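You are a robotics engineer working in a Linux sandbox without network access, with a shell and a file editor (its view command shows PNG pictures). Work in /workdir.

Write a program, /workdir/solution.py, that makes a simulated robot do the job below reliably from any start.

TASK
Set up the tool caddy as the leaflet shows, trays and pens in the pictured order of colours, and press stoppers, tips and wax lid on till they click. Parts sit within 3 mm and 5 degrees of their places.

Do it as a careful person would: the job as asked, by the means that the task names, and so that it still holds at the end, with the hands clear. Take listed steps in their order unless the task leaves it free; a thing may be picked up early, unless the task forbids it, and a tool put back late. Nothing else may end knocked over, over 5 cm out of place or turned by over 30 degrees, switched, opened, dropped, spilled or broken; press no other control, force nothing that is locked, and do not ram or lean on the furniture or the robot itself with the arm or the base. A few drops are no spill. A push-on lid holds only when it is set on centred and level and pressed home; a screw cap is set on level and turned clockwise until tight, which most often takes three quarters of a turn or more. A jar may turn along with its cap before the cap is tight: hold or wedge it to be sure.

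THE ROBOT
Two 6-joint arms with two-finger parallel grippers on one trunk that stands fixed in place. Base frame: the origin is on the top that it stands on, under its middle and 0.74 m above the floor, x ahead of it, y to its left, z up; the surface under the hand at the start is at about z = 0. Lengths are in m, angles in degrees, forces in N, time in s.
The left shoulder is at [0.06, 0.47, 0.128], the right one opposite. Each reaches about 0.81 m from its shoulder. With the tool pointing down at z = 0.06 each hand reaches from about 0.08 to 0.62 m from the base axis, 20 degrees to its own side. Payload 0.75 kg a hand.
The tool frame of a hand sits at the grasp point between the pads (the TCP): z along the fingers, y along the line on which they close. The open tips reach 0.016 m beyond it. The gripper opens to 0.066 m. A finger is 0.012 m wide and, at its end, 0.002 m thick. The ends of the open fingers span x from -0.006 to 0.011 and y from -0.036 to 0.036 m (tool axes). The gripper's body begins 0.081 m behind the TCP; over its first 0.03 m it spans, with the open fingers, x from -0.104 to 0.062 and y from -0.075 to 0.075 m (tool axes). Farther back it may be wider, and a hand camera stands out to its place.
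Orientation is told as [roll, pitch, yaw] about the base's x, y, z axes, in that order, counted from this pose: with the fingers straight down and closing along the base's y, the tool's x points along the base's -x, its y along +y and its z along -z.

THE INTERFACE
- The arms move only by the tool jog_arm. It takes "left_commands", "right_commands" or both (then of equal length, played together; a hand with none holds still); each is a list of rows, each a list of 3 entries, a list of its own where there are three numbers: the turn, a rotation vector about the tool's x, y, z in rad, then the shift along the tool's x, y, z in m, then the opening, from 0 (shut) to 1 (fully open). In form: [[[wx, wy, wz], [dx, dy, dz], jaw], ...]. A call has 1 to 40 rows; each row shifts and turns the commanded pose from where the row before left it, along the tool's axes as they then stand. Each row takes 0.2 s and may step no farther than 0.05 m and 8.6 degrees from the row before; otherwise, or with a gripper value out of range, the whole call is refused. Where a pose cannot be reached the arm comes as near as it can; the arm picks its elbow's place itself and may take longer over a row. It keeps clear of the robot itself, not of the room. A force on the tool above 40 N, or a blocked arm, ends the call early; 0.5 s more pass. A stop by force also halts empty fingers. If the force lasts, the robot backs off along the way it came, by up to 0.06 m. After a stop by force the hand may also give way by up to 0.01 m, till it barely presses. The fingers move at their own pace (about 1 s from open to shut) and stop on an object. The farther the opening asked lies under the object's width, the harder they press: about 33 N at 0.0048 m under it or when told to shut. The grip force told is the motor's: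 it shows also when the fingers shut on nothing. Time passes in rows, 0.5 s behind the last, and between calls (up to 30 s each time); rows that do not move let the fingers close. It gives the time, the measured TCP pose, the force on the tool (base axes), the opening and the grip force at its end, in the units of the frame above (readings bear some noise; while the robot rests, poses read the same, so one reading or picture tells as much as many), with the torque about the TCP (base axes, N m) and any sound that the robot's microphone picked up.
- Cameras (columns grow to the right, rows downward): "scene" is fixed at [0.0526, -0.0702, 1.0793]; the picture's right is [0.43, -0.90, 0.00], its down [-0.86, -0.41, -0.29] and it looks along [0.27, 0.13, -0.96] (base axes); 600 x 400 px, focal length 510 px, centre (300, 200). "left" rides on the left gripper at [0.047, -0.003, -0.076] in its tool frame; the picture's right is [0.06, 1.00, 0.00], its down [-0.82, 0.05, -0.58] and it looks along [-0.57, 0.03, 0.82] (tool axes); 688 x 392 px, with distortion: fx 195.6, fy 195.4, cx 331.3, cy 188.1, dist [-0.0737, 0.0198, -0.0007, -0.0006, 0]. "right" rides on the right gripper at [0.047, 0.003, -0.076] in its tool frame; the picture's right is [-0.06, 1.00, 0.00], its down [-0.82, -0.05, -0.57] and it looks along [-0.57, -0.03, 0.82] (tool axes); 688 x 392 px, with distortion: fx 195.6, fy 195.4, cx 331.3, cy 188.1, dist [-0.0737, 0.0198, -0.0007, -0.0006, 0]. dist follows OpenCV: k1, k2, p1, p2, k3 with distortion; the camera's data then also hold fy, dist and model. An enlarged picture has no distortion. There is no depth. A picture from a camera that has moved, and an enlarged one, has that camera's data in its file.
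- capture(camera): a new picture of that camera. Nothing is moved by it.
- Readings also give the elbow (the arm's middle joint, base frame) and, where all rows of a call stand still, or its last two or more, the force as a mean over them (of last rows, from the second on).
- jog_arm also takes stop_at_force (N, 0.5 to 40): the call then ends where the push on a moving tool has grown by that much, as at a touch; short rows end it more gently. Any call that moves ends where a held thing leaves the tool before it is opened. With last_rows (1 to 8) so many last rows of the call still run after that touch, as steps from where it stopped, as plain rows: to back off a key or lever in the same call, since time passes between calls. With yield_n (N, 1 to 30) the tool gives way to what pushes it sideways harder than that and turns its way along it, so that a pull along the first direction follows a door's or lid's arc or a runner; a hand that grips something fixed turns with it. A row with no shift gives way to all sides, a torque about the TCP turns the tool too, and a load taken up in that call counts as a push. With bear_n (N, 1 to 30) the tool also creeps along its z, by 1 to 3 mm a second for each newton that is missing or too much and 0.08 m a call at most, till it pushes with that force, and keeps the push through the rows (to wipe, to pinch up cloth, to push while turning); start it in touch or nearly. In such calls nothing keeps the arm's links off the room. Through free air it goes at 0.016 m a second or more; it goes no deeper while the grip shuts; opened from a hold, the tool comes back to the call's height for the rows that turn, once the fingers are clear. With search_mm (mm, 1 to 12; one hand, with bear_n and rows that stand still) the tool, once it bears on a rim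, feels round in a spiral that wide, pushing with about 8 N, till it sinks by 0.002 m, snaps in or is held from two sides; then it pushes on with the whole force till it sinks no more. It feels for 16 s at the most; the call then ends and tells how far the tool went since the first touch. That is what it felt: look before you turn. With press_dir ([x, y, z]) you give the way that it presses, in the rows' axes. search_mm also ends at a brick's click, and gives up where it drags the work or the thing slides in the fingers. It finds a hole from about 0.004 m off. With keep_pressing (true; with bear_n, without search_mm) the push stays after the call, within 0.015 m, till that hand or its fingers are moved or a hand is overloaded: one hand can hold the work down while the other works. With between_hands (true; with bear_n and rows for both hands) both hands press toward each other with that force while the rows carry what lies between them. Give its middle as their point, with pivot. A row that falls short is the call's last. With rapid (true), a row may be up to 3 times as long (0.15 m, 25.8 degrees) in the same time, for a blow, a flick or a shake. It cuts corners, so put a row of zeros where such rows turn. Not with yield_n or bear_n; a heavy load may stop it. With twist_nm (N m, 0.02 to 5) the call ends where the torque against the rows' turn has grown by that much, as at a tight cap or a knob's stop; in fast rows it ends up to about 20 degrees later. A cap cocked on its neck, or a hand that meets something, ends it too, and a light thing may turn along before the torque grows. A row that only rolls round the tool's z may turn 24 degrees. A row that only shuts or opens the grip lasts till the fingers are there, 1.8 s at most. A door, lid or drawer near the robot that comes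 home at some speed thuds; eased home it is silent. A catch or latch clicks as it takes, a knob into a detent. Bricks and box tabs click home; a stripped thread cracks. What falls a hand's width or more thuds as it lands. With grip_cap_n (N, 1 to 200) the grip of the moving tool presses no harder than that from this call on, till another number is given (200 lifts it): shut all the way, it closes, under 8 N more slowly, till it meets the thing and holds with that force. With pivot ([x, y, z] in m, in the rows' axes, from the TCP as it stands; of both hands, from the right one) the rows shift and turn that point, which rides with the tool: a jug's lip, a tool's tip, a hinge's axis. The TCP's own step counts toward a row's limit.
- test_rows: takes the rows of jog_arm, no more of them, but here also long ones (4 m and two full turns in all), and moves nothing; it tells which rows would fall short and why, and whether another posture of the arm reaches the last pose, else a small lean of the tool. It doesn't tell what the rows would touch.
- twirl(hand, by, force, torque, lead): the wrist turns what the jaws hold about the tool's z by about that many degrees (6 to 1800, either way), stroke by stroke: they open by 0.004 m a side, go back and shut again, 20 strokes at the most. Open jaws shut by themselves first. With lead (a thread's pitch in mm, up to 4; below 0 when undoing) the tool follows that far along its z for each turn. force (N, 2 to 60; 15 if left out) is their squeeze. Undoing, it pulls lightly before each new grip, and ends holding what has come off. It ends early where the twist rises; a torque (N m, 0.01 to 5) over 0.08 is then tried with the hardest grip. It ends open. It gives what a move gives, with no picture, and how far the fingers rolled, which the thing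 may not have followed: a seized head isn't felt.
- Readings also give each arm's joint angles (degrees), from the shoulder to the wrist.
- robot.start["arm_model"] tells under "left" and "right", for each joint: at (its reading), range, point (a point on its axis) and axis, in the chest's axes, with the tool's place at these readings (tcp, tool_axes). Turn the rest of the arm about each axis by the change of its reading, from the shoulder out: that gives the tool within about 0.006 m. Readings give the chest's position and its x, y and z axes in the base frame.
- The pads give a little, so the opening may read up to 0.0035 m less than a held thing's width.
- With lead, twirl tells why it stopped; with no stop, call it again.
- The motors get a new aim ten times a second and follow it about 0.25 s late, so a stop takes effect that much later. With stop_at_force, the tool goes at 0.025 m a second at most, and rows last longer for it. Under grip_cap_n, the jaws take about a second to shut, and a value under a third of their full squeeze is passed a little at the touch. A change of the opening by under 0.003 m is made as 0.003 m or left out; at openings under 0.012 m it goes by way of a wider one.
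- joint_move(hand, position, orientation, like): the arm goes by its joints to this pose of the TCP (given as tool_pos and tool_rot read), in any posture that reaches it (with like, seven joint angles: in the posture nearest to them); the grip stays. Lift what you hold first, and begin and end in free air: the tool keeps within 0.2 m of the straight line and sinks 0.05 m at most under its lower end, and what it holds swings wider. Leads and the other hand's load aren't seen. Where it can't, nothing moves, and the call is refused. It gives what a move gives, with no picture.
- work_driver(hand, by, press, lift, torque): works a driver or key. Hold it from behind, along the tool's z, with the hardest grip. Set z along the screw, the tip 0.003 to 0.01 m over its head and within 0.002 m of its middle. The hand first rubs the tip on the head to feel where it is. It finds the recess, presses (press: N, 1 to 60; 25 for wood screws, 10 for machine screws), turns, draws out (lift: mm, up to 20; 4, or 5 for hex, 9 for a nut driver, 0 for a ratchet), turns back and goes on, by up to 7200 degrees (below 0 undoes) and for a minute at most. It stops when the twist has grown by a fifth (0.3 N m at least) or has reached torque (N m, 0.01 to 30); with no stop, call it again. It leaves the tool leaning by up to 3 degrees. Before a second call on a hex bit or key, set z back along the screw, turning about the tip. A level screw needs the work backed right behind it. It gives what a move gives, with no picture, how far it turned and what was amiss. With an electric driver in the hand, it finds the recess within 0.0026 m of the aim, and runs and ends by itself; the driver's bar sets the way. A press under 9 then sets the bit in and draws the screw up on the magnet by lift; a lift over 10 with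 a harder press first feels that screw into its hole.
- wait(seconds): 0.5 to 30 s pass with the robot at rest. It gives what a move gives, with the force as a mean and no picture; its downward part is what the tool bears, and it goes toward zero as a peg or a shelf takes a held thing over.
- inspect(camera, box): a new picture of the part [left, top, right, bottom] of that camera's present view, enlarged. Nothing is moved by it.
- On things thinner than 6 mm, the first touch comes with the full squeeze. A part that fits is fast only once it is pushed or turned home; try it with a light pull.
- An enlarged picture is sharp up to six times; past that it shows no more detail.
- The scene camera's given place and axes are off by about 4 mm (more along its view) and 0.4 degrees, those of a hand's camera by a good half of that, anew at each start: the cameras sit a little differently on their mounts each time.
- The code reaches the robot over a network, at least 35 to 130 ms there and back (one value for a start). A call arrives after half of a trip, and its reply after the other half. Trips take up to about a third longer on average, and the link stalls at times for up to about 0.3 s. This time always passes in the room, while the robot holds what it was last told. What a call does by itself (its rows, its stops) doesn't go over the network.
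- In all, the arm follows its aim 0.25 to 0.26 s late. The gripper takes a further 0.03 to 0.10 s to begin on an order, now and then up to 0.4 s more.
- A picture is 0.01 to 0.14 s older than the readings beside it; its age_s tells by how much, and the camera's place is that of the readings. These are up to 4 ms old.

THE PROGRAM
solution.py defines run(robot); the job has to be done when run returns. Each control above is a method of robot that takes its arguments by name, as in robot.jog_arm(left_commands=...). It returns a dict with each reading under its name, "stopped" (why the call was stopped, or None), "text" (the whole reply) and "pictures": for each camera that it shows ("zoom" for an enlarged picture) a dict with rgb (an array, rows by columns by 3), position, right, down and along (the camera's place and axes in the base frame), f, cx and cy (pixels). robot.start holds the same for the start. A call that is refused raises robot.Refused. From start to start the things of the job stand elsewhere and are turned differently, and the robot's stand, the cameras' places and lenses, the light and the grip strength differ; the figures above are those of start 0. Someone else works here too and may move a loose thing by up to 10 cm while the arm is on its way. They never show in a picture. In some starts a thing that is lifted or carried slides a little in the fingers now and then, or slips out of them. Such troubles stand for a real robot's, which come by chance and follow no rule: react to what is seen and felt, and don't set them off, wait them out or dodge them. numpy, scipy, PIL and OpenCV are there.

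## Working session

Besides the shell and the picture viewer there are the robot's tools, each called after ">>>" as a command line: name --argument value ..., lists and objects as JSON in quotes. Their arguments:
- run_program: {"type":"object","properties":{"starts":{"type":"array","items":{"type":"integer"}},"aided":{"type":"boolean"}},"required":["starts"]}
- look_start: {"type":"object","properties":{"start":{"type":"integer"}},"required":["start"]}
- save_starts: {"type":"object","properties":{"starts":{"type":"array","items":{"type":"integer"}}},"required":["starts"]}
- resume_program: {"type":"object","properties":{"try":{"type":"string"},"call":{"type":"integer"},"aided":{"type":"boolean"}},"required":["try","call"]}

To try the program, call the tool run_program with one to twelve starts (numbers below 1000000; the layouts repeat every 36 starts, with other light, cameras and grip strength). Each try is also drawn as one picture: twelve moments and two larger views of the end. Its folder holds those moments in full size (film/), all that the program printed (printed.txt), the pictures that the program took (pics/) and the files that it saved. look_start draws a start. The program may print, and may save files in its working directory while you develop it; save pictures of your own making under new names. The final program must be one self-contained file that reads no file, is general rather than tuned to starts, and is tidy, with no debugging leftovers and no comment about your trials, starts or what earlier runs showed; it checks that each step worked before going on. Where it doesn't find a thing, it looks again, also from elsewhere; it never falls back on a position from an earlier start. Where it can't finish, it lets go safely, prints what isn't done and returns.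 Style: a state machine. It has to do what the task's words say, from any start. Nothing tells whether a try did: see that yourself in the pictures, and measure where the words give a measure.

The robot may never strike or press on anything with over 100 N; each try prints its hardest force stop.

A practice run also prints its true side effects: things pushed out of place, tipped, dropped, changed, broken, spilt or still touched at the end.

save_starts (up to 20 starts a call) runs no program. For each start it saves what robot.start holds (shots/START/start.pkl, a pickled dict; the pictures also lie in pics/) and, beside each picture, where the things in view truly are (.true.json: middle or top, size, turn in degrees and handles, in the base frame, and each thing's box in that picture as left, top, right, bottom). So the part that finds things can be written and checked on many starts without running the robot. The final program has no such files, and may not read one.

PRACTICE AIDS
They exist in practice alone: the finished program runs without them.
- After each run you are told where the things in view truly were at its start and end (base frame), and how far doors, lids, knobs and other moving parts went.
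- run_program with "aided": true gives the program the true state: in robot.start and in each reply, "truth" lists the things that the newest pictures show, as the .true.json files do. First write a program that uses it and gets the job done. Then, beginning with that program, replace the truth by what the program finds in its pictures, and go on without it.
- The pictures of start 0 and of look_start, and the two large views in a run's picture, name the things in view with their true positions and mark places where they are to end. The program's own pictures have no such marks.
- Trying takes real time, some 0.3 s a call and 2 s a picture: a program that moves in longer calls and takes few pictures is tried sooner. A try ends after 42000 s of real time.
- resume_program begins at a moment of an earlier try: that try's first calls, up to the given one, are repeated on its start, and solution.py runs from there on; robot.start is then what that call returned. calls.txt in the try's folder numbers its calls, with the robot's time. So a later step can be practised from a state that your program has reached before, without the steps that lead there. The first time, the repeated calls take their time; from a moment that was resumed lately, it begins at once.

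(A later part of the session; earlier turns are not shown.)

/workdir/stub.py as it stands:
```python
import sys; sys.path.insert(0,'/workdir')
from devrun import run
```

>>> run_program --starts '[8315,8352,8389,8426,8463,8500,8537,8574,8611,8648,8685,8722]'

```text
start 8315: the program ran to its end; ended at 956 s after 592 calls; force stops 0; side effects: none; picture: runs/083_start8315/film.png
truly, at the start (base frame, m): tool caddy middle [0.33, -0.02, 0.017], turned -90.0 degrees; spouted tray middle [0.341, 0.37, 0.009], turned 22.0 degrees; spouted tray middle [0.549, 0.231, 0.009], turned -25.0 degrees; spouted tray middle [0.467, 0.365, 0.009], turned -150.0 degrees; spouted tray middle [0.417, 0.256, 0.009], turned 112.0 degrees; resin pen middle [0.313, -0.418, 0.019], turned -94.0 degrees; resin pen middle [0.32, -0.321, 0.019], turned -94.0 degrees; resin pen middle [0.316, -0.37, 0.019], turned -94.0 degrees; wax pot middle [0.337, -0.215, 0.011], turned 34.0 degrees; spout stopper middle [0.288, 0.16, 0.005], turned 13.0 degrees; spout stopper middle [0.246, 0.261, 0.005], turned 137.0 degrees; spout stopper middle [0.352, 0.14, 0.005], turned -49.0 degrees; spout stopper middle [0.104, 0.103, 0.005], turned 68.0 degrees; placer tip middle [0.169, -0.049, 0.007], turned 169.0 degrees; placer tip middle [0.46, -0.347, 0.007], turned -121.0 degrees; placer tip middle [0.181, -0.244, 0.007], turned 38.0 degrees
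truly, at the end (base frame, m): tool caddy middle [0.33, -0.02, 0.017], turned -90.0 degrees; spouted tray middle [0.305, 0.077, 0.021], turned -90.0 degrees; spouted tray middle [0.305, 0.012, 0.021], turned -90.0 degrees; spouted tray middle [0.305, -0.052, 0.021], turned -90.0 degrees; spouted tray middle [0.305, -0.115, 0.021], turned -90.0 degrees; resin pen middle [0.388, 0.076, 0.068], turned 113.0 degrees; resin pen middle [0.388, 0.016, 0.068], turned 99.0 degrees; resin pen middle [0.388, -0.044, 0.068], turned 28.0 degrees; wax pot middle [0.388, -0.116, 0.023], turned -141.0 degrees; spout stopper middle [0.342, 0.076, 0.029], turned 90.0 degrees; spout stopper middle [0.342, -0.115, 0.029], turned 90.0 degrees; spout stopper middle [0.342, 0.012, 0.029], turned 90.0 degrees; spout stopper middle [0.342, -0.052, 0.029], turned 90.0 degrees; placer tip middle [0.388, 0.016, 0.13], turned 90.0 degrees; placer tip middle [0.388, 0.076, 0.129], turned -90.0 degrees; placer tip middle [0.388, -0.044, 0.129], turned -90.0 degrees
stopper of the blue tray: it has moved
The caddy is set up.

start 8352: the program ran to its end; ended at 973 s after 592 calls; force stops 0; side effects: none; picture: runs/083_start8352/film.png
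truly, at the start (base frame, m): tool caddy middle [0.334, 0.006, 0.017], turned -91.0 degrees; spouted tray middle [0.258, 0.269, 0.009], turned 154.0 degrees; spouted tray middle [0.12, 0.113, 0.009], turned -9.0 degrees; spouted tray middle [0.379, 0.41, 0.009], turned 52.0 degrees; spouted tray middle [0.469, 0.205, 0.009], turned 5.0 degrees; resin pen middle [0.252, -0.351, 0.019], turned -80.0 degrees; resin pen middle [0.236, -0.255, 0.019], turned -80.0 degrees; resin pen middle [0.244, -0.304, 0.019], turned -80.0 degrees; wax pot middle [0.193, -0.163, 0.011], turned 42.0 degrees; spout stopper middle [0.385, 0.303, 0.005], turned 79.0 degrees; spout stopper middle [0.155, 0.299, 0.005], turned -133.0 degrees; spout stopper middle [0.546, 0.283, 0.005], turned -39.0 degrees; spout stopper middle [0.395, 0.175, 0.005], turned 30.0 degrees; placer tip middle [0.362, -0.171, 0.007], turned 131.0 degrees; placer tip middle [0.355, -0.292, 0.007], turned -114.0 degrees; placer tip middle [0.359, -0.443, 0.007], turned 107.0 degrees
truly, at the end (base frame, m): tool caddy middle [0.334, 0.006, 0.017], turned -91.0 degrees; spouted tray middle [0.311, 0.102, 0.021], turned -92.0 degrees; spouted tray middle [0.309, 0.039, 0.021], turned -91.0 degrees; spouted tray middle [0.308, -0.026, 0.021], turned -92.0 degrees; spouted tray middle [0.305, -0.089, 0.021], turned -91.0 degrees; resin pen middle [0.395, 0.1, 0.068], turned 97.0 degrees; resin pen middle [0.393, 0.04, 0.068], turned 79.0 degrees; resin pen middle [0.391, -0.02, 0.068], turned 53.0 degrees; wax pot middle [0.39, -0.091, 0.023], turned -65.0 degrees; spout stopper middle [0.345, -0.027, 0.029], turned 89.0 degrees; spout stopper middle [0.348, 0.101, 0.029], turned 88.0 degrees; spout stopper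 middle [0.346, 0.038, 0.029], turned 89.0 degrees; spout stopper middle [0.342, -0.09, 0.029], turned 88.0 degrees; placer tip middle [0.393, 0.04, 0.129], turned -92.0 degrees; placer tip middle [0.391, -0.02, 0.129], turned -93.0 degrees; placer tip middle [0.395, 0.1, 0.129], turned -92.0 degrees
The caddy is set up.

start 8389: the program ran to its end; ended at 961 s after 602 calls; force stops 0; side effects: none; picture: runs/083_start8389/film.png
truly, at the start (base frame, m): tool caddy middle [0.377, -0.056, 0.017], turned -99.0 degrees; spouted tray middle [0.231, 0.185, 0.009], turned -145.0 degrees; spouted tray middle [0.16, 0.319, 0.009], turned -149.0 degrees; spouted tray middle [0.38, 0.291, 0.009], turned 156.0 degrees; spouted tray middle [0.146, -0.025, 0.009], turned 82.0 degrees; resin pen middle [0.222, -0.356, 0.019], turned -52.0 degrees; resin pen middle [0.162, -0.28, 0.019], turned -52.0 degrees; resin pen middle [0.192, -0.319, 0.019], turned -52.0 degrees; wax pot middle [0.13, -0.106, 0.011], turned 152.0 degrees; spout stopper middle [0.446, 0.366, 0.005], turned -164.0 degrees; spout stopper middle [0.417, 0.209, 0.005], turned 31.0 degrees; spout stopper middle [0.31, 0.244, 0.005], turned 169.0 degrees; spout stopper middle [0.356, 0.144, 0.005], turned 145.0 degrees; placer tip middle [0.21, -0.108, 0.007], turned -48.0 degrees; placer tip middle [0.372, -0.427, 0.007], turned -1.0 degrees; placer tip middle [0.349, -0.294, 0.007], turned -134.0 degrees
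truly, at the end (base frame, m): tool caddy middle [0.377, -0.056, 0.017], turned -99.0 degrees; spouted tray middle [0.367, 0.043, 0.021], turned -99.0 degrees; spouted tray middle [0.356, -0.02, 0.021], turned -99.0 degrees; spouted tray middle [0.346, -0.083, 0.021], turned -100.0 degrees; spouted tray middle [0.337, -0.146, 0.021], turned -99.0 degrees; resin pen middle [0.45, 0.029, 0.068], turned 106.0 degrees; resin pen middle [0.44, -0.03, 0.068], turned 90.0 degrees; resin pen middle [0.43, -0.089, 0.068], turned 86.0 degrees; wax pot middle [0.419, -0.16, 0.023], turned 81.0 degrees; spout stopper middle [0.373, -0.152, 0.029], turned 81.0 degrees; spout stopper middle [0.393, -0.025, 0.029], turned 81.0 degrees; spout stopper middle [0.383, -0.089, 0.029], turned 81.0 degrees; spout stopper middle [0.404, 0.037, 0.029], turned 81.0 degrees; placer tip middle [0.43, -0.089, 0.129], turned -100.0 degrees; placer tip middle [0.44, -0.03, 0.129], turned 81.0 degrees; placer tip middle [0.45, 0.029, 0.129], turned -99.0 degrees
The caddy is set up.

start 8426: the program ran to its end; ended at 1076 s after 682 calls; force stops 0; side effects: none; picture: runs/083_start8426/film.png
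truly, at the start (base frame, m): tool caddy middle [0.349, -0.026, 0.017], turned -92.0 degrees; spouted tray middle [0.382, 0.427, 0.009], turned -54.0 degrees; spouted tray middle [0.219, 0.173, 0.009], turned 8.0 degrees; spouted tray middle [0.626, 0.252, 0.009], turned 124.0 degrees; spouted tray middle [0.172, 0.042, 0.009], turned -85.0 degrees; resin pen middle [0.242, -0.365, 0.019], turned -89.0 degrees; resin pen middle [0.24, -0.267, 0.019], turned -89.0 degrees; resin pen middle [0.241, -0.317, 0.019], turned -89.0 degrees; wax pot middle [0.196, -0.169, 0.011], turned -74.0 degrees; spout stopper middle [0.473, 0.225, 0.005], turned 123.0 degrees; spout stopper middle [0.295, 0.273, 0.005], turned 56.0 degrees; spout stopper middle [0.297, 0.369, 0.005], turned 62.0 degrees; spout stopper middle [0.403, 0.156, 0.005], turned -137.0 degrees; placer tip middle [0.47, -0.003, 0.007], turned -161.0 degrees; placer tip middle [0.555, -0.378, 0.007], turned -164.0 degrees; placer tip middle [0.421, -0.272, 0.007], turned -159.0 degrees
truly, at the end (base frame, m): tool caddy middle [0.349, -0.027, 0.017], turned -92.0 degrees; spouted tray middle [0.327, 0.07, 0.021], turned -92.0 degrees; spouted tray middle [0.325, 0.005, 0.021], turned -92.0 degrees; spouted tray middle [0.322, -0.058, 0.021], turned -92.0 degrees; spouted tray middle [0.32, -0.122, 0.021], turned -92.0 degrees; resin pen middle [0.409, 0.067, 0.068], turned 110.0 degrees; resin pen middle [0.408, 0.007, 0.068], turned 78.0 degrees; resin pen middle [0.406, -0.053, 0.068], turned 96.0 degrees; wax pot middle [0.404, -0.124, 0.023], turned -111.0 degrees; spout stopper middle [0.364, 0.068, 0.029], turned 88.0 degrees; spout stopper middle [0.357, -0.123, 0.029], turned 88.0 degrees;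 spout stopper middle [0.362, 0.004, 0.029], turned 88.0 degrees; spout stopper middle [0.359, -0.059, 0.029], turned 88.0 degrees; placer tip middle [0.406, -0.053, 0.129], turned 89.0 degrees; placer tip middle [0.408, 0.007, 0.129], turned -93.0 degrees; placer tip middle [0.41, 0.067, 0.129], turned -93.0 degrees
stopper of the white tray: it has moved
The caddy is set up.

start 8463: the program ran to its end; ended at 1111 s after 699 calls; force stops 0; side effects: none; picture: runs/083_start8463/film.png
truly, at the start (base frame, m): tool caddy middle [0.226, -0.001, 0.017], turned 165.0 degrees; spouted tray middle [0.232, 0.266, 0.009], turned 126.0 degrees; spouted tray middle [0.374, 0.442, 0.009], turned 18.0 degrees; spouted tray middle [0.231, 0.41, 0.009], turned -35.0 degrees; spouted tray middle [0.374, 0.18, 0.009], turned 63.0 degrees; resin pen middle [0.264, -0.363, 0.019], turned -60.0 degrees; resin pen middle [0.215, -0.278, 0.019], turned -60.0 degrees; resin pen middle [0.24, -0.322, 0.019], turned -60.0 degrees; wax pot middle [0.435, -0.066, 0.011], turned -177.0 degrees; spout stopper middle [0.653, 0.159, 0.005], turned -53.0 degrees; spout stopper middle [0.421, 0.089, 0.005], turned 77.0 degrees; spout stopper middle [0.584, 0.316, 0.005], turned 75.0 degrees; spout stopper middle [0.519, 0.312, 0.005], turned 34.0 degrees; placer tip middle [0.338, -0.166, 0.007], turned 146.0 degrees; placer tip middle [0.415, -0.416, 0.007], turned -138.0 degrees; placer tip middle [0.497, -0.377, 0.007], turned -83.0 degrees
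truly, at the end (base frame, m): tool caddy middle [0.226, -0.001, 0.017], turned 165.0 degrees; spouted tray middle [0.325, -0.001, 0.021], turned 165.0 degrees; spouted tray middle [0.264, 0.015, 0.021], turned 165.0 degrees; spouted tray middle [0.201, 0.033, 0.021], turned 165.0 degrees; spouted tray middle [0.14, 0.049, 0.021], turned 165.0 degrees; resin pen middle [0.303, -0.083, 0.068], turned -156.0 degrees; resin pen middle [0.245, -0.067, 0.068], turned -171.0 degrees; resin pen middle [0.187, -0.051, 0.068], turned 109.0 degrees; wax pot middle [0.118, -0.032, 0.023], turned 78.0 degrees; spout stopper middle [0.131, 0.013, 0.029], turned -15.0 degrees; spout stopper middle [0.254, -0.021, 0.029], turned -15.0 degrees; spout stopper middle [0.315, -0.037, 0.029], turned -15.0 degrees; spout stopper middle [0.191, -0.003, 0.029], turned -15.0 degrees; placer tip middle [0.245, -0.067, 0.129], turned 164.0 degrees; placer tip middle [0.187, -0.051, 0.129], turned -15.0 degrees; placer tip middle [0.303, -0.083, 0.129], turned -15.0 degrees
The caddy is set up.

start 8500: the program ran to its end; ended at 1032 s after 622 calls; force stops 0; side effects: none; picture: runs/083_start8500/film.png
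truly, at the start (base frame, m): tool caddy middle [0.314, -0.059, 0.017], turned -90.0 degrees; spouted tray middle [0.4, 0.244, 0.009], turned 52.0 degrees; spouted tray middle [0.283, 0.277, 0.009], turned 132.0 degrees; spouted tray middle [0.406, 0.356, 0.009], turned -162.0 degrees; spouted tray middle [0.158, 0.17, 0.009], turned -85.0 degrees; resin pen middle [0.417, -0.404, 0.019], turned -63.0 degrees; resin pen middle [0.373, -0.317, 0.019], turned -63.0 degrees; resin pen middle [0.396, -0.361, 0.019], turned -63.0 degrees; wax pot middle [0.443, -0.185, 0.011], turned -20.0 degrees; spout stopper middle [0.336, 0.41, 0.005], turned -13.0 degrees; spout stopper middle [0.219, 0.422, 0.005], turned -119.0 degrees; spout stopper middle [0.408, 0.148, 0.005], turned -10.0 degrees; spout stopper middle [0.548, 0.33, 0.005], turned 37.0 degrees; placer tip middle [0.177, -0.198, 0.007], turned 97.0 degrees; placer tip middle [0.229, -0.331, 0.007], turned -93.0 degrees; placer tip middle [0.266, -0.292, 0.007], turned 77.0 degrees
truly, at the end (base frame, m): tool caddy middle [0.314, -0.059, 0.017], turned -90.0 degrees; spouted tray middle [0.289, 0.038, 0.021], turned -90.0 degrees; spouted tray middle [0.289, -0.026, 0.021], turned -91.0 degrees; spouted tray middle [0.288, -0.09, 0.021], turned -90.0 degrees; spouted tray middle [0.288, -0.154, 0.021], turned -91.0 degrees; resin pen middle [0.373, 0.037, 0.068], turned 98.0 degrees; resin pen middle [0.373, -0.023, 0.068], turned -168.0 degrees; resin pen middle [0.372, -0.083, 0.068], turned 152.0 degrees; wax pot middle [0.371, -0.155, 0.023], turned -40.0 degrees; spout stopper middle [0.325, -0.155, 0.029], turned -91.0 degrees; spout stopper middle [0.326, -0.027, 0.029], turned 90.0 degrees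; spout stopper middle [0.325, -0.09, 0.029], turned 90.0 degrees; spout stopper middle [0.326, 0.038, 0.029], turned 90.0 degrees; placer tip middle [0.373, -0.023, 0.129], turned -90.0 degrees; placer tip middle [0.373, 0.037, 0.129], turned 91.0 degrees; placer tip middle [0.372, -0.083, 0.129], turned -91.0 degrees
green tray: it has moved
The caddy is set up.

start 8537: the program ran to its end; ended at 1064 s after 662 calls; force stops 0; side effects: none; picture: runs/083_start8537/film.png
truly, at the start (base frame, m): tool caddy middle [0.241, 0.197, 0.017], turned 1.0 degrees; spouted tray middle [0.23, 0.511, 0.009], turned -115.0 degrees; spouted tray middle [0.395, 0.51, 0.009], turned -6.0 degrees; spouted tray middle [0.463, 0.608, 0.009], turned 106.0 degrees; spouted tray middle [0.03, 0.27, 0.009], turned 175.0 degrees; resin pen middle [0.239, -0.12, 0.019], turned -102.0 degrees; resin pen middle [0.26, -0.024, 0.019], turned -102.0 degrees; resin pen middle [0.249, -0.073, 0.019], turned -102.0 degrees; wax pot middle [0.4, 0.072, 0.011], turned 0.0 degrees; spout stopper middle [0.276, 0.416, 0.005], turned -124.0 degrees; spout stopper middle [0.37, 0.704, 0.005], turned -179.0 degrees; spout stopper middle [0.205, 0.385, 0.005], turned 51.0 degrees; placer tip middle [0.341, 0.333, 0.007], turned -120.0 degrees; placer tip middle [0.334, -0.175, 0.007], turned 175.0 degrees; placer tip middle [0.466, -0.158, 0.007], turned 17.0 degrees; wax pot lid middle [0.295, 0.049, 0.006], turned -42.0 degrees
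truly, at the end (base frame, m): tool caddy middle [0.241, 0.197, 0.017], turned 1.0 degrees; spouted tray middle [0.146, 0.169, 0.021], turned 1.0 degrees; spouted tray middle [0.21, 0.17, 0.021], turned 1.0 degrees; spouted tray middle [0.274, 0.173, 0.021], turned 1.0 degrees; spouted tray middle [0.339, 0.173, 0.021], turned 1.0 degrees; resin pen middle [0.144, 0.254, 0.068], turned 63.0 degrees; resin pen middle [0.204, 0.254, 0.068], turned -141.0 degrees; resin pen middle [0.264, 0.256, 0.068], turned 157.0 degrees; wax pot middle [0.336, 0.257, 0.023], turned 110.0 degrees; spout stopper middle [0.338, 0.21, 0.029], turned 1.0 degrees; spout stopper middle [0.145, 0.206, 0.029], turned -179.0 degrees; spout stopper middle [0.273, 0.21, 0.029], turned 1.0 degrees; spout stopper middle [0.209, 0.207, 0.029], turned 1.0 degrees; placer tip middle [0.144, 0.254, 0.13], turned 0.0 degrees; placer tip middle [0.204, 0.254, 0.129], turned 2.0 degrees; placer tip middle [0.265, 0.256, 0.13], turned 1.0 degrees
The caddy is set up.

start 8574: the program ran to its end; ended at 1121 s after 668 calls; force stops 0; side effects: none; picture: runs/083_start8574/film.png
truly, at the start (base frame, m): tool caddy middle [0.312, 0.035, 0.017], turned -11.0 degrees; spouted tray middle [0.285, 0.214, 0.009], turned 172.0 degrees; spouted tray middle [0.432, 0.211, 0.009], turned 174.0 degrees; spouted tray middle [0.312, 0.363, 0.009], turned -34.0 degrees; spouted tray middle [0.087, 0.159, 0.009], turned 132.0 degrees; resin pen middle [0.379, -0.352, 0.019], turned -104.0 degrees; resin pen middle [0.402, -0.257, 0.019], turned -104.0 degrees; resin pen middle [0.39, -0.305, 0.019], turned -104.0 degrees; wax pot middle [0.121, -0.078, 0.011], turned 154.0 degrees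; spout stopper middle [0.351, 0.225, 0.005], turned 101.0 degrees; spout stopper middle [0.355, 0.177, 0.005], turned -2.0 degrees; spout stopper middle [0.418, 0.355, 0.005], turned -55.0 degrees; spout stopper middle [0.203, 0.369, 0.005], turned -78.0 degrees; placer tip middle [0.263, -0.103, 0.007], turned -49.0 degrees; placer tip middle [0.166, -0.187, 0.007], turned 154.0 degrees; placer tip middle [0.49, -0.297, 0.007], turned 69.0 degrees
truly, at the end (base frame, m): tool caddy middle [0.312, 0.034, 0.017], turned -11.0 degrees; spouted tray middle [0.212, 0.027, 0.021], turned -11.0 degrees; spouted tray middle [0.276, 0.015, 0.021], turned -11.0 degrees; spouted tray middle [0.338, 0.003, 0.021], turned -11.0 degrees; spouted tray middle [0.401, -0.009, 0.021], turned -10.0 degrees; resin pen middle [0.228, 0.109, 0.068], turned 104.0 degrees; resin pen middle [0.287, 0.099, 0.068], turned -169.0 degrees; resin pen middle [0.345, 0.087, 0.068], turned -167.0 degrees; wax pot middle [0.416, 0.073, 0.023], turned 61.0 degrees; spout stopper middle [0.345, 0.039, 0.029], turned -11.0 degrees; spout stopper middle [0.22, 0.063, 0.029], turned -11.0 degrees; spout stopper middle [0.408, 0.027, 0.029], turned -10.0 degrees; spout stopper middle [0.283, 0.051, 0.029], turned -11.0 degrees; placer tip middle [0.345, 0.087, 0.129], turned 169.0 degrees; placer tip middle [0.287, 0.099, 0.129], turned -10.0 degrees; placer tip middle [0.228, 0.109, 0.129], turned -10.0 degrees
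tip of the orange pen: it has moved
tip of the orange pen: there is no free way
The caddy is set up.

start 8611: the program ran to its end; ended at 1156 s after 707 calls; force stops 0; side effects: none; picture: runs/083_start8611/film.png
truly, at the start (base frame, m): tool caddy middle [0.258, 0.087, 0.017], turned 28.0 degrees; spouted tray middle [0.466, 0.098, 0.009], turned -176.0 degrees; spouted tray middle [0.368, 0.547, 0.009], turned 93.0 degrees; spouted tray middle [0.589, 0.363, 0.009], turned 173.0 degrees; spouted tray middle [0.194, 0.327, 0.009], turned 93.0 degrees; resin pen middle [0.283, -0.238, 0.019], turned -101.0 degrees; resin pen middle [0.301, -0.142, 0.019], turned -101.0 degrees; resin pen middle [0.292, -0.191, 0.019], turned -101.0 degrees; wax pot middle [0.464, -0.074, 0.011], turned -80.0 degrees; spout stopper middle [0.395, 0.284, 0.005], turned -49.0 degrees; spout stopper middle [0.456, 0.256, 0.005], turned -161.0 degrees; spout stopper middle [0.488, 0.384, 0.005], turned -138.0 degrees; spout stopper middle [0.335, 0.425, 0.005], turned 22.0 degrees; placer tip middle [0.477, 0.002, 0.007], turned 58.0 degrees; placer tip middle [0.198, -0.175, 0.007], turned 131.0 degrees; placer tip middle [0.447, -0.163, 0.007], turned 40.0 degrees
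truly, at the end (base frame, m): tool caddy middle [0.258, 0.088, 0.017], turned 27.0 degrees; spouted tray middle [0.184, 0.021, 0.021], turned 27.0 degrees; spouted tray middle [0.241, 0.049, 0.021], turned 28.0 degrees; spouted tray middle [0.298, 0.079, 0.021], turned 28.0 degrees; spouted tray middle [0.354, 0.109, 0.021], turned 27.0 degrees; resin pen middle [0.145, 0.095, 0.068], turned -164.0 degrees; resin pen middle [0.199, 0.123, 0.068], turned -124.0 degrees; resin pen middle [0.252, 0.15, 0.068], turned -147.0 degrees; wax pot middle [0.316, 0.182, 0.023], turned 83.0 degrees; spout stopper middle [0.337, 0.142, 0.029], turned 28.0 degrees; spout stopper middle [0.224, 0.082, 0.029], turned -153.0 degrees; spout stopper middle [0.167, 0.054, 0.029], turned -153.0 degrees; spout stopper middle [0.281, 0.111, 0.029], turned -153.0 degrees; placer tip middle [0.146, 0.095, 0.129], turned 27.0 degrees; placer tip middle [0.199, 0.123, 0.129], turned 28.0 degrees; placer tip middle [0.252, 0.15, 0.129], turned -152.0 degrees
wax pot: it has moved
tip of the purple pen: it has moved
tip of the teal pen: it has moved
tip of the teal pen: moving it doesn't bring it nearer to its place
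tip of the teal pen: moving it doesn't bring it nearer to its place
The caddy is set up.

start 8648: the program ran to its end; ended at 1007 s after 596 calls; force stops 0; side effects: none; picture: runs/083_start8648/film.png
truly, at the start (base frame, m): tool caddy middle [0.28, 0.03, 0.017], turned -90.0 degrees; spouted tray middle [0.128, 0.306, 0.009], turned -104.0 degrees; spouted tray middle [0.331, 0.3, 0.009], turned -123.0 degrees; spouted tray middle [0.29, 0.405, 0.009], turned -92.0 degrees; spouted tray middle [0.109, 0.047, 0.009], turned -151.0 degrees; resin pen middle [0.226, -0.301, 0.019], turned -100.0 degrees; resin pen middle [0.242, -0.205, 0.019], turned -100.0 degrees; resin pen middle [0.234, -0.254, 0.019], turned -100.0 degrees; wax pot middle [0.082, -0.093, 0.011], turned -90.0 degrees; spout stopper middle [0.4, 0.09, 0.005], turned -26.0 degrees; spout stopper middle [0.467, 0.394, 0.005], turned 124.0 degrees; spout stopper middle [0.395, 0.383, 0.005], turned -96.0 degrees; spout stopper middle [0.428, 0.299, 0.005], turned -149.0 degrees; placer tip middle [0.415, 0.022, 0.007], turned -117.0 degrees; placer tip middle [0.398, -0.35, 0.007], turned -138.0 degrees; placer tip middle [0.41, -0.229, 0.007], turned -101.0 degrees
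truly, at the end (base frame, m): tool caddy middle [0.28, 0.03, 0.017], turned -90.0 degrees; spouted tray middle [0.254, 0.125, 0.021], turned -90.0 degrees; spouted tray middle [0.254, 0.061, 0.021], turned -90.0 degrees; spouted tray middle [0.255, -0.003, 0.021], turned -90.0 degrees; spouted tray middle [0.254, -0.067, 0.021], turned -90.0 degrees; resin pen middle [0.338, 0.126, 0.068], turned 113.0 degrees; resin pen middle [0.338, 0.066, 0.068], turned 102.0 degrees; resin pen middle [0.338, 0.006, 0.068], turned 64.0 degrees; wax pot middle [0.338, -0.066, 0.023], turned 61.0 degrees; spout stopper middle [0.291, 0.125, 0.029], turned 90.0 degrees; spout stopper middle [0.291, -0.067, 0.029], turned 90.0 degrees; spout stopper middle [0.292, -0.003, 0.029], turned 90.0 degrees; spout stopper middle [0.291, 0.061, 0.029], turned 90.0 degrees; placer tip middle [0.338, 0.006, 0.129], turned -90.0 degrees; placer tip middle [0.339, 0.066, 0.129], turned -90.0 degrees; placer tip middle [0.338, 0.126, 0.129], turned -91.0 degrees
The caddy is set up.

start 8685: the program ran to its end; ended at 924 s after 584 calls; force stops 0; side effects: none; picture: runs/083_start8685/film.png
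truly, at the start (base frame, m): tool caddy middle [0.25, -0.066, 0.017], turned -172.0 degrees; spouted tray middle [0.346, 0.302, 0.009], turned -71.0 degrees; spouted tray middle [0.461, 0.121, 0.009], turned -9.0 degrees; spouted tray middle [0.495, 0.407, 0.009], turned -119.0 degrees; spouted tray middle [0.304, 0.17, 0.009], turned -91.0 degrees; resin pen middle [0.236, -0.4, 0.019], turned -105.0 degrees; resin pen middle [0.261, -0.306, 0.019], turned -105.0 degrees; resin pen middle [0.248, -0.354, 0.019], turned -105.0 degrees; wax pot middle [0.19, -0.221, 0.011], turned -102.0 degrees; spout stopper middle [0.219, 0.144, 0.005], turned -100.0 degrees; spout stopper middle [0.247, 0.102, 0.005], turned 124.0 degrees; spout stopper middle [0.443, -0.049, 0.005], turned -6.0 degrees; spout stopper middle [0.318, 0.089, 0.005], turned 167.0 degrees; placer tip middle [0.398, 0.162, 0.007], turned -108.0 degrees; placer tip middle [0.477, -0.319, 0.007], turned -151.0 degrees; placer tip middle [0.266, -0.246, 0.007], turned 86.0 degrees
truly, at the end (base frame, m): tool caddy middle [0.251, -0.067, 0.017], turned -172.0 degrees; spouted tray middle [0.341, -0.028, 0.021], turned -172.0 degrees; spouted tray middle [0.279, -0.037, 0.021], turned -172.0 degrees; spouted tray middle [0.215, -0.046, 0.021], turned -172.0 degrees; spouted tray middle [0.152, -0.056, 0.021], turned -172.0 degrees; resin pen middle [0.354, -0.112, 0.068], turned 43.0 degrees; resin pen middle [0.294, -0.119, 0.068], turned 30.0 degrees; resin pen middle [0.235, -0.128, 0.068], turned 59.0 degrees; wax pot middle [0.164, -0.138, 0.023], turned 178.0 degrees; spout stopper middle [0.347, -0.065, 0.029], turned 8.0 degrees; spout stopper middle [0.157, -0.092, 0.029], turned -172.0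 degrees; spout stopper middle [0.22, -0.083, 0.029], turned -172.0 degrees; spout stopper middle [0.284, -0.074, 0.029], turned 8.0 degrees; placer tip middle [0.354, -0.112, 0.129], turned -172.0 degrees; placer tip middle [0.236, -0.128, 0.129], turned -172.0 degrees; placer tip middle [0.295, -0.119, 0.129], turned -172.0 degrees
The caddy is set up.

start 8722: the program ran to its end; ended at 1024 s after 636 calls; force stops 0; side effects: none; picture: runs/083_start8722/film.png
truly, at the start (base frame, m): tool caddy middle [0.365, -0.003, 0.017], turned -100.0 degrees; spouted tray middle [0.52, 0.391, 0.009], turned 59.0 degrees; spouted tray middle [0.371, 0.266, 0.009], turned 75.0 degrees; spouted tray middle [0.395, 0.463, 0.009], turned 127.0 degrees; spouted tray middle [0.178, 0.105, 0.009], turned -51.0 degrees; resin pen middle [0.242, -0.397, 0.019], turned -82.0 degrees; resin pen middle [0.228, -0.3, 0.019], turned -82.0 degrees; resin pen middle [0.235, -0.35, 0.019], turned -82.0 degrees; wax pot middle [0.209, -0.169, 0.011], turned 129.0 degrees; spout stopper middle [0.269, 0.199, 0.005], turned -143.0 degrees; spout stopper middle [0.461, 0.214, 0.005], turned -179.0 degrees; spout stopper middle [0.333, 0.348, 0.005], turned -10.0 degrees; spout stopper middle [0.161, 0.204, 0.005], turned 40.0 degrees; placer tip middle [0.204, -0.064, 0.007], turned 124.0 degrees; placer tip middle [0.29, -0.238, 0.007], turned 49.0 degrees; placer tip middle [0.41, -0.37, 0.007], turned 61.0 degrees
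truly, at the end (base frame, m): tool caddy middle [0.365, -0.003, 0.017], turned -100.0 degrees; spouted tray middle [0.358, 0.096, 0.021], turned -100.0 degrees; spouted tray middle [0.346, 0.034, 0.021], turned -100.0 degrees; spouted tray middle [0.334, -0.029, 0.021], turned -101.0 degrees; spouted tray middle [0.322, -0.092, 0.021], turned -100.0 degrees; resin pen middle [0.439, 0.082, 0.068], turned 108.0 degrees; resin pen middle [0.428, 0.022, 0.068], turned 101.0 degrees; resin pen middle [0.418, -0.036, 0.068], turned 62.0 degrees; wax pot middle [0.405, -0.107, 0.023], turned 40.0 degrees; spout stopper middle [0.359, -0.098, 0.029], turned 79.0 degrees; spout stopper middle [0.394, 0.09, 0.029], turned 80.0 degrees; spout stopper middle [0.371, -0.036, 0.029], turned 79.0 degrees; spout stopper middle [0.382, 0.027, 0.029], turned 80.0 degrees; placer tip middle [0.418, -0.036, 0.129], turned -101.0 degrees; placer tip middle [0.439, 0.082, 0.129], turned -101.0 degrees; placer tip middle [0.428, 0.022, 0.129], turned -101.0 degrees
The caddy is set up.
```

```bash
cd /workdir && cp stub.py solution.py; cat conf.json; cat src/plan.py; grep -n "def move" -A32 src/arm.py
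```

```text
{}
from world import *

# -------------------------------------------------------- choosing a grasp

HOVER = 0.035
SPARES = (0.016, 0.009)
LEANS = ((0,), (-10, 10))
LET_GO = 0.007
MEASURED_GAIN = 0.0017
LEAST_DOWN = -0.45


class Grasp:
    """An arm's hold on a part: the tool's pose in the part's frame, and how the open hand comes to it."""

    def __init__(self, arm, G, width, cost=0.0, measured=False):
        self.arm, self.G, self.width, self.cost, self.measured = arm, G, width, cost, measured
        self.spare = self.way = None


def grasps(kind, T, arms, grips=(), leans=(0,)):
    """The ways to take hold of a part that rests at T: closing on a level line, or leaning round a lying cylinder."""
    R, foot = T[:3, :3], apply(T, kind.hull)[:, 2].min()
    upright = abs(R[2, 2]) > 0.7
    for axis, point, width, cost in grips or kind.grips:
        if axis is not None:
            lines = [R @ axis, -R @ axis]
        elif upright:
            lines = [R @ rz(a * RAD) @ X for a in range(0, 360, 20)]
        else:
            lines = [rot(R[:, 2] * lean * RAD) @ unit(np.cross(R[:, 2], up)) for up in (Z, -Z) for lean in leans]
        for y in (y for y in lines if abs(y[2]) < 0.4):
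            for tilt in np.arange(-45, 46, 15) if axis is None and upright else np.arange(-60, 61, 7.5):
                z = rot(y * tilt * RAD) @ unit(y * y[2] - Z)
                x = np.cross(y, z)
                end = apply(T, point) + 0.0015 * z
                end += Z * max(0, foot + kind.lowest - end[2] + 0.005 * abs(x[2]))
                G = inv(T) @ pose(np.c_[x, y, z], end) @ pose(None, -FINGER_END)
                yield from (Grasp(arm, G, width, cost) for arm in arms)


def entry(kind, seat, G):
    """The poses by which a part that is held at G goes into its seat.

    What has no chamfer dips in with one edge first, slides up to the pocket's wall and is then levelled.
    """
    if kind not in (TRAY, POT):
        return [shifted(seat, h * seat[:3, 2]) for h in (kind.sink + 0.002, kind.sink - 0.002, 0.003)]
    ahead = Y if kind is TRAY else unit(np.cross(G[:3, 1], Z))
    ahead = -ahead if kind is POT and ahead @ G[:3, 2] < 0 else ahead
    edge, axis = ahead * kind.half[1], np.cross(Z, ahead)
    steps = ([(8, -4, 8.5), (8, -4, 2.5), (7, 0, 1.5), (3.5, 0.6, 0.5), (0, 0.3, 0)] if kind is TRAY else
             [(15, -4, 8.5), (15, -4, 3.5), (13, -0.3, 2.5), (0, 0, 0.5)])
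    return [seat @ pose(rot(axis * tilt * RAD), edge + (on * ahead + up * Z) * MM) @ pose(None, -edge)
            for tilt, on, up in steps]


def strain(arm, tool):
    """The cost of working at a tool pose; infinite out of reach."""
    q = arm.solve(tool) if tool[2, 2] < LEAST_DOWN else None
    if q is None:
        return math.inf
    near_limit = np.array([55 * RAD - q[2], 30 * RAD - q[4], 15 * RAD - arm.chain.margin(q), abs(q[3]) - 100 * RAD])
    return math.acos(min(1, -tool[2, 2])) ** 2 + 5 * (np.maximum(near_limit, 0) ** 2).sum()


def cheapest(options, count=None):
    """The options (cost first) that are possible at all, cheapest first."""
    return sorted((o for o in options if o[0] < math.inf), key=lambda o: o[0])[:count]


class Planner:
    """Picks the arm, the grasp and where the part goes next: its seat, or a better spot on the table."""

    NOTHING = (math.inf, None, None)

    def __init__(self, world, thing):
        self.world, self.thing, self.kind = world, thing, thing.kind
        self.seat = world.place_of(thing)
        self.before = [t for t in world.things[:world.things.index(thing)] if t.open]
        self.now = {arm: world.obstacles(arm, [thing]) for arm in world.arms}
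        placed = [t.block(world.place_of(t)) for t in self.before]
        self.later = {arm: world.obstacles(arm, [thing] + self.before) + placed for arm in world.arms}

    def clear(self, grasp, poses, spare, boxes, least=0.0, care=1.0):
        """Whether the hand can go through the poses of the part with its fingers that much apart.

        A measured hold needs no allowance for how the grasp may turn out.
        """
        arm = grasp.arm
        reserve, least = (RESERVE / 4, least - MEASURED_GAIN) if grasp.measured else (RESERVE, least)
        path = [arm.solve(T @ grasp.G, reserve) for T in poses]
        return (all(q is not None for q in path) and np.abs(np.diff(path, axis=0)).max() < 0.5
                and all(self.world.room(arm, q, boxes[arm], grasp.width + spare, care=care) >= least for q in path))

    def approach(self, grasp, T, spare, boxes, care=1.0):
        """The step from the part at T to where the hand sets out for it: upward, else along the fingers."""
        for way in (HOVER * Z, -HOVER * (T @ grasp.G)[:3, 2], HOVER / 2 * Z):
            if self.clear(grasp, [shifted(T, way * s) for s in (0, 0.5, 1)], spare, boxes, care=care):
                return way
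        return None

    def enters(self, grasp, T):
        """Whether the hand can take the part into its seat at T, let go and leave."""
        poses, rise = entry(self.kind, T, grasp.G), self.kind.sink + 0.03
        return (self.clear(grasp, [shifted(T, Z * h) for h in (0, rise / 2, rise)], LET_GO, self.later)
                and self.clear(grasp, [shifted(poses[0], 0.01 * Z)] + poses, 0.0, self.later, -0.001))

    def reachable(self, grips=(), leans=(0,)):
        T = self.thing.T
        like = lambda g, arm, R: g.arm is arm and np.trace(R.T @ (T @ g.G)[:3, :3]) > 1 + 2 * math.cos(20 * RAD)
        return cheapest((g.cost + strain(g.arm, T @ g.G) + 0.6 * sum(like(g, *f) for f in self.thing.tried), g)
                        for g in grasps(self.kind, T, self.world.arms, grips, leans))

    def walled_in(self):
        """Whether the parts that go on the caddy before this one will leave hardly any room to take it."""
        roomy = (g for _, g in self.reachable()
                 if self.approach(g, self.thing.T, SPARES[0] + 0.006, self.later, care=1.7) is not None)
        return len(list(itertools.islice(roomy, 3))) < 3

    def picks(self, grips=()):
        """The grasps that work on the part where it lies, cheapest first; leaning or tight ones as a last resort."""
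        found = []
        for care, leans in itertools.product((1.0, 0.6, 0.3), LEANS):
            for cost, grasp in () if found else self.reachable(grips, leans):
                for k, grasp.spare in enumerate(SPARES):
                    grasp.way = self.approach(grasp, self.thing.T, grasp.spare, self.now, care)
                    if grasp.way is not None:
                        found.append((cost + 0.3 * k + 0.2 * (grasp.way[2] < HOVER), grasp))
                        break
        return cheapest(found)

    def seatings(self, grasp):
        """The part's poses in its seat that this grasp can reach, cheapest first, each with its cost.

        A camera that hangs below the fingers can hardly tell how far off a nib stands.
        """
        if abs(grasp.G[2, 1]) > 0.5:
            return []
        low = max(0, -grasp.G[2, 0])
        poor_view = 0.4 * low + 7 * max(0, low - 0.5) * (self.kind is TIP)
        return cheapest((strain(grasp.arm, T @ grasp.G) + poor_view, T) for T in self.kind.alike(self.seat))

    def seating(self, grasp):
        return next((o for o in self.seatings(grasp) if self.enters(grasp, o[1])), None)

    def direct(self, picks):
        """The cheapest grasp that takes the part to its seat: cost, grasp and the part's pose there."""
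        best = self.NOTHING
        for cost, grasp in picks:
            if cost > best[0]:
                break
            options = self.seatings(grasp)
            found = options and cost + options[0][0] < best[0] and self.seating(grasp)
            if found and cost + found[0] < best[0]:
                best = cost + found[0], grasp, found[1]
        return best

    def spots(self, R, count):
        """Poses on free parts of the table, turned at random about the upright."""
        world = self.world
        places = level(world.random.uniform([0.12, -0.4], [0.52, 0.45], (8 * count, 2)), 0) + world.middle * Y
        boxes = sum(self.now.values(), [])
        room = np.minimum(distances(places, boxes), sample(world.clutter, (places[:, :2] - MAP_LOW) / MAP_CELL))
        places = places[room > np.linalg.norm(self.kind.half) + 0.025][:count]
        return [self.kind.resting(rz(world.random.uniform(0, 2 * math.pi)) @ R, p) for p in places]

    def ways_up(self, picks):
        """The orientations in which the part can be put down: as it is, or tipped about a closing line."""
        found, lying = [], self.kind.levelled(self.thing.T[:3, :3])
        for (_, grasp), angle in itertools.product(picks, (0, -90, 90, -30, 30, -60, 60)):
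            R = TOOL_DOWN @ grasp.G[:3, :3].T if grasp.measured else lying
            turned = R @ rot(grasp.G[:3, 1] * angle * RAD)
            if len(found) < 5 and all(turned[2] @ other[2] < 0.7 for other in found) and self.kind.stands(turned):
                found.append(self.kind.levelled(turned))
        return sorted(found, key=lambda R: R[2] @ lying[2] < 0.7)

    def over_table(self, picks, R):
        """Those of the picks with which the hand stays over the table when the part rests in orientation R."""
        T = self.kind.resting(R, np.zeros(2))

        def room(grasp):
            P, need = hand_points(grasp.width + LET_GO)
            return (apply(T @ grasp.G, P)[:, 2] - need).min() + MEASURED_GAIN * grasp.measured

        return [(cost, g) for cost, g in picks if (T @ g.G)[2, 2] < LEAST_DOWN and room(g) >= 0]

    def by_table(self, picks, R):
        """The cheapest move to a spot where the part rests in orientation R and from which it can go to its seat."""
        picks = self.over_table(picks, R)
        finals = [(self.seating(g), g) for g in grasps(self.kind, pose(R), self.world.arms)]
        finals = cheapest(((found[0] + g.cost, g) for found, g in finals if found), 40)
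        options = []
        for T in self.spots(R, 300) if picks and finals else ():
            firsts, seconds = (cheapest(((cost + strain(g.arm, T @ g.G), g) for cost, g in leg), 3)
                               for leg in (picks[:40], finals))
            far = np.linalg.norm(T[:3, 3] - self.thing.T[:3, 3]) + np.linalg.norm(T[:3, 3] - self.seat[:3, 3])
            options += [(a + b + 0.5 * far + 0.7, first, second, T) for a, first in firsts for b, second in seconds]
        for cost, first, second, T in cheapest(options, 600):
            if (self.approach(first, T, LET_GO, self.now) is not None
                    and self.approach(second, T, SPARES[0] + 0.014, self.later) is not None):
                return cost, first, T
        return self.NOTHING

    def nearer(self, picks, ways_up):
        """A move to an easy spot before the arm that leaves the part no less upright."""
        options = []
        for R in ways_up:
            for T, (cost, grasp) in itertools.product(self.spots(R, 60), self.over_table(picks, R)[:30]):
                easy = grasp.arm.chain.shoulder * [0, 0.5, 0] + [0.27, 0, 0]
                cost += strain(grasp.arm, T @ grasp.G) + 3 * np.linalg.norm(T[:3, 3] - easy) + 3 * max(0, -R[2, 2])
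                options.append((cost, grasp, T))
        return next((o for o in cheapest(options, 300) if self.approach(o[1], o[2], LET_GO, self.now) is not None),
                    self.NOTHING)

    def choose(self, picks, may_seat=True):
        """The grasp, the part's next pose, and whether that is its seat."""
        best = direct = self.direct(picks) if may_seat and not self.before else self.NOTHING
        ways_up = self.ways_up(picks)
        for R in ways_up:
            if best[0] > (2.2 if R is ways_up[0] else 10):
                best = min(best, self.by_table(picks, R), key=lambda o: o[0])
        if best[1] is None:
            best = self.nearer(picks, ways_up)
        if best[1] is None:
            raise Setback("no grasp takes it to its place")
        return best[1], best[2], best is direct
173:    def move(self, *poses, step=0.01, rows=3, opening=None, free=True):
174-        """Takes the tool along straight lines through these poses; in touch (not free), from where it was last sent."""
175-        path, at = [], self.tool() if free else self.goal
176-        for T in poses:
177-            piece = self.line(at, T, step, rows)
178-            if piece is None:
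179-                raise Setback("a straight move is out of reach")
180-            path, at = path + piece, T
181-        self.follow(path, opening, free)
182-
183-    def settle(self, T, point, tolerance):
184-        """Moves until a point of the tool is where pose T has it, within tolerance (twice that in height)."""
185-        for tries in range(12):
186-            self.move(T)
187-            miss = apply(self.tool(), point) - apply(T, point)
188-            trace("settle", miss * 1000)
189-            if np.linalg.norm(miss * [1, 1, 0.5]) < tolerance + 0.00007 * tries:
190-                break
191-
192-    def grip(self, opening):
193-        self.send([self.aim], opening)
194-
195-    def bear(self, T, point, force):
196-        """Heads for a pose, pushing with a force (base axes) at a point of the tool."""
197-        q = self.solve(T, 0)
198-        if q is None:
199-            raise Setback("a push is out of reach")
200-        axes, points, tool = self.chain.frames(self.q + self.zeros)
201-        self.follow([q] * 4, free=False, push=np.cross(axes, apply(tool, point) - points) @ force / self.STIFFNESS)
202-
203-    def ease(self):
204-        """Takes all push off the tool, where it stands."""
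205-        self.push, self.goal = 0.0, self.tool()
```

>>> run_program --starts '[7945,7982,8611]'

```text
start 7945: the program ran to its end; ended at 1054 s after 642 calls; force stops 0; side effects: none; picture: runs/084_start7945/film.png
truly, at the start (base frame, m): tool caddy middle [0.271, -0.005, 0.017], turned -163.0 degrees; spouted tray middle [0.162, 0.279, 0.009], turned 65.0 degrees; spouted tray middle [0.389, 0.235, 0.009], turned 178.0 degrees; spouted tray middle [0.215, 0.395, 0.009], turned -12.0 degrees; spouted tray middle [0.3, 0.175, 0.009], turned -105.0 degrees; resin pen middle [0.291, -0.392, 0.019], turned -88.0 degrees; resin pen middle [0.287, -0.294, 0.019], turned -88.0 degrees; resin pen middle [0.289, -0.344, 0.019], turned -88.0 degrees; wax pot middle [0.299, -0.202, 0.011], turned -111.0 degrees; spout stopper middle [0.139, 0.145, 0.005], turned 0.0 degrees; spout stopper middle [0.465, 0.307, 0.005], turned 64.0 degrees; spout stopper middle [0.446, 0.119, 0.005], turned 175.0 degrees; spout stopper middle [0.407, 0.327, 0.005], turned 31.0 degrees; placer tip middle [0.165, -0.225, 0.007], turned -7.0 degrees; placer tip middle [0.455, -0.245, 0.007], turned -41.0 degrees; placer tip middle [0.493, -0.37, 0.007], turned -162.0 degrees
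truly, at the end (base frame, m): tool caddy middle [0.271, -0.005, 0.017], turned -163.0 degrees; spouted tray middle [0.356, 0.049, 0.021], turned -163.0 degrees; spouted tray middle [0.294, 0.03, 0.021], turned -163.0 degrees; spouted tray middle [0.233, 0.011, 0.021], turned -163.0 degrees; spouted tray middle [0.171, -0.008, 0.021], turned -163.0 degrees; resin pen middle [0.38, -0.032, 0.068], turned -153.0 degrees; resin pen middle [0.322, -0.049, 0.068], turned -124.0 degrees; resin pen middle [0.265, -0.067, 0.068], turned -148.0 degrees; wax pot middle [0.196, -0.088, 0.023], turned 32.0 degrees; spout stopper middle [0.366, 0.014, 0.029], turned -163.0 degrees; spout stopper middle [0.244, -0.025, 0.029], turned -163.0 degrees; spout stopper middle [0.305, -0.005, 0.029], turned -163.0 degrees; spout stopper middle [0.182, -0.043, 0.029], turned 17.0 degrees; placer tip middle [0.322, -0.049, 0.129], turned -163.0 degrees; placer tip middle [0.265, -0.067, 0.129], turned 17.0 degrees; placer tip middle [0.38, -0.032, 0.129], turned 15.0 degrees
The caddy is set up.

start 7982: the program ran to its end; ended at 1119 s after 685 calls; force stops 0; side effects: none; picture: runs/084_start7982/film.png
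truly, at the start (base frame, m): tool caddy middle [0.33, -0.02, 0.017], turned -90.0 degrees; spouted tray middle [0.242, 0.435, 0.009], turned -62.0 degrees; spouted tray middle [0.371, 0.165, 0.009], turned -88.0 degrees; spouted tray middle [0.182, 0.284, 0.009], turned 60.0 degrees; spouted tray middle [0.37, 0.297, 0.009], turned 92.0 degrees; resin pen middle [0.306, -0.33, 0.019], turned -109.0 degrees; resin pen middle [0.339, -0.237, 0.019], turned -109.0 degrees; resin pen middle [0.322, -0.284, 0.019], turned -109.0 degrees; wax pot middle [0.179, -0.113, 0.011], turned -179.0 degrees; spout stopper middle [0.499, 0.272, 0.005], turned -128.0 degrees; spout stopper middle [0.617, 0.297, 0.005], turned -105.0 degrees; spout stopper middle [0.212, 0.175, 0.005], turned 101.0 degrees; spout stopper middle [0.448, 0.375, 0.005], turned 74.0 degrees; placer tip middle [0.446, -0.044, 0.007], turned 177.0 degrees; placer tip middle [0.227, -0.434, 0.007], turned -164.0 degrees; placer tip middle [0.49, -0.245, 0.007], turned 79.0 degrees
truly, at the end (base frame, m): tool caddy middle [0.33, -0.02, 0.017], turned -90.0 degrees; spouted tray middle [0.305, 0.076, 0.021], turned -90.0 degrees; spouted tray middle [0.305, 0.012, 0.021], turned -90.0 degrees; spouted tray middle [0.304, -0.051, 0.021], turned -90.0 degrees; spouted tray middle [0.305, -0.115, 0.021], turned -90.0 degrees; resin pen middle [0.388, 0.077, 0.068], turned 102.0 degrees; resin pen middle [0.388, 0.016, 0.068], turned 87.0 degrees; resin pen middle [0.388, -0.044, 0.068], turned -129.0 degrees; wax pot middle [0.389, -0.115, 0.023], turned -106.0 degrees; spout stopper middle [0.342, 0.076, 0.029], turned 90.0 degrees; spout stopper middle [0.342, 0.012, 0.029], turned 90.0 degrees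; spout stopper middle [0.341, -0.051, 0.029], turned 90.0 degrees; spout stopper middle [0.342, -0.115, 0.029], turned 90.0 degrees; placer tip middle [0.388, -0.044, 0.129], turned -90.0 degrees; placer tip middle [0.388, 0.016, 0.129], turned -90.0 degrees; placer tip middle [0.388, 0.077, 0.129], turned 91.0 degrees
The caddy is set up.

start 8611: the program ran to its end; ended at 4308 s after 2747 calls; force stops 0; side effects: none; picture: runs/084_start8611/film.png
truly, at the start (base frame, m): tool caddy middle [0.258, 0.087, 0.017], turned 28.0 degrees; spouted tray middle [0.466, 0.098, 0.009], turned -176.0 degrees; spouted tray middle [0.368, 0.547, 0.009], turned 93.0 degrees; spouted tray middle [0.589, 0.363, 0.009], turned 173.0 degrees; spouted tray middle [0.194, 0.327, 0.009], turned 93.0 degrees; resin pen middle [0.283, -0.238, 0.019], turned -101.0 degrees; resin pen middle [0.301, -0.142, 0.019], turned -101.0 degrees; resin pen middle [0.292, -0.191, 0.019], turned -101.0 degrees; wax pot middle [0.464, -0.074, 0.011], turned -80.0 degrees; spout stopper middle [0.395, 0.284, 0.005], turned -49.0 degrees; spout stopper middle [0.456, 0.256, 0.005], turned -161.0 degrees; spout stopper middle [0.488, 0.384, 0.005], turned -138.0 degrees; spout stopper middle [0.335, 0.425, 0.005], turned 22.0 degrees; placer tip middle [0.477, 0.002, 0.007], turned 58.0 degrees; placer tip middle [0.198, -0.175, 0.007], turned 131.0 degrees; placer tip middle [0.447, -0.163, 0.007], turned 40.0 degrees
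truly, at the end (base frame, m): tool caddy middle [0.258, 0.086, 0.017], turned 27.0 degrees; spouted tray middle [0.119, -0.109, 0.009], turned -115.0 degrees; spouted tray middle [0.241, 0.048, 0.021], turned 27.0 degrees; spouted tray middle [0.458, 0.365, 0.009], turned 85.0 degrees; spouted tray middle [0.269, 0.285, 0.009], turned 127.0 degrees; resin pen middle [0.145, 0.093, 0.068], turned -158.0 degrees; resin pen middle [0.199, 0.121, 0.068], turned -124.0 degrees; resin pen middle [0.252, 0.149, 0.068], turned 122.0 degrees; wax pot middle [0.316, 0.182, 0.023], turned -140.0 degrees; spout stopper middle [0.395, 0.284, 0.005], turned -49.0 degrees; spout stopper middle [0.456, 0.256, 0.005], turned -161.0 degrees; spout stopper middle [0.224, 0.08, 0.029], turned -153.0 degrees; spout stopper middle [0.335, 0.425, 0.005], turned 22.0 degrees; placer tip middle [0.146, 0.093, 0.129], turned -154.0 degrees; placer tip middle [0.198, -0.175, 0.007], turned 131.0 degrees; placer tip middle [0.252, 0.149, 0.129], turned 26.0 degrees
ge pen: it has moved
orange pen: it is not in its seat
orange pen: it was not where it was thought to be
tip of the purple pen: it has moved
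tip of the purple pen: it has moved
tip of the purple pen: it has moved
tip of the teal pen: it has moved
tip of the teal pen: it has moved
tip of the teal pen: it has moved
tip of the purple pen: it has moved
tip of the teal pen: it has moved
tip of the purple pen: it has moved
tip of the teal pen: it has moved
tip of the purple pen: it has moved
tip of the teal pen: it has moved
green tray: moving it doesn't bring it nearer to its place
pink tray: it has moved
blue tray: moving it doesn't bring it nearer to its place
green tray: moving it doesn't bring it nearer to its place
pink tray: moving it doesn't bring it nearer to its place
blue tray: moving it doesn't bring it nearer to its place
green tray: moving it doesn't bring it nearer to its place
pink tray: moving it doesn't bring it nearer to its place
blue tray: moving it doesn't bring it nearer to its place
green tray: moving it doesn't bring it nearer to its place
pink tray: moving it doesn't bring it nearer to its place
blue tray: moving it doesn't bring it nearer to its place
stopper of the white tray: it was not where it was thought to be
stopper of the white tray: it was not where it was thought to be
stopper of the white tray: it was not where it was thought to be
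stopper of the white tray: it was not where it was thought to be
stopper of the white tray: it was not where it was thought to be
stopper of the white tray: it was not where it was thought to be
stopper of the white tray: it was not where it was thought to be
stopper of the white tray: it was not where it was thought to be
wax pot: it was not where it was thought to be
wax pot: it was not where it was thought to be
wax pot: it was not where it was thought to be
wax pot: it was not where it was thought to be
wax pot: it was not where it was thought to be
wax pot: it was not where it was thought to be
wax pot: it was not where it was thought to be
wax pot: it was not where it was thought to be
orange pen: it was not where it was thought to be
orange pen: it was not where it was thought to be
orange pen: it was not where it was thought to be
orange pen: it was not where it was thought to be
Not done: green tray, pink tray, blue tray, stopper of the green tray, stopper of the pink tray, stopper of the blue tray, stopper of the white tray, wax pot, lid of the wax pot, orange pen, tip of the orange pen
```

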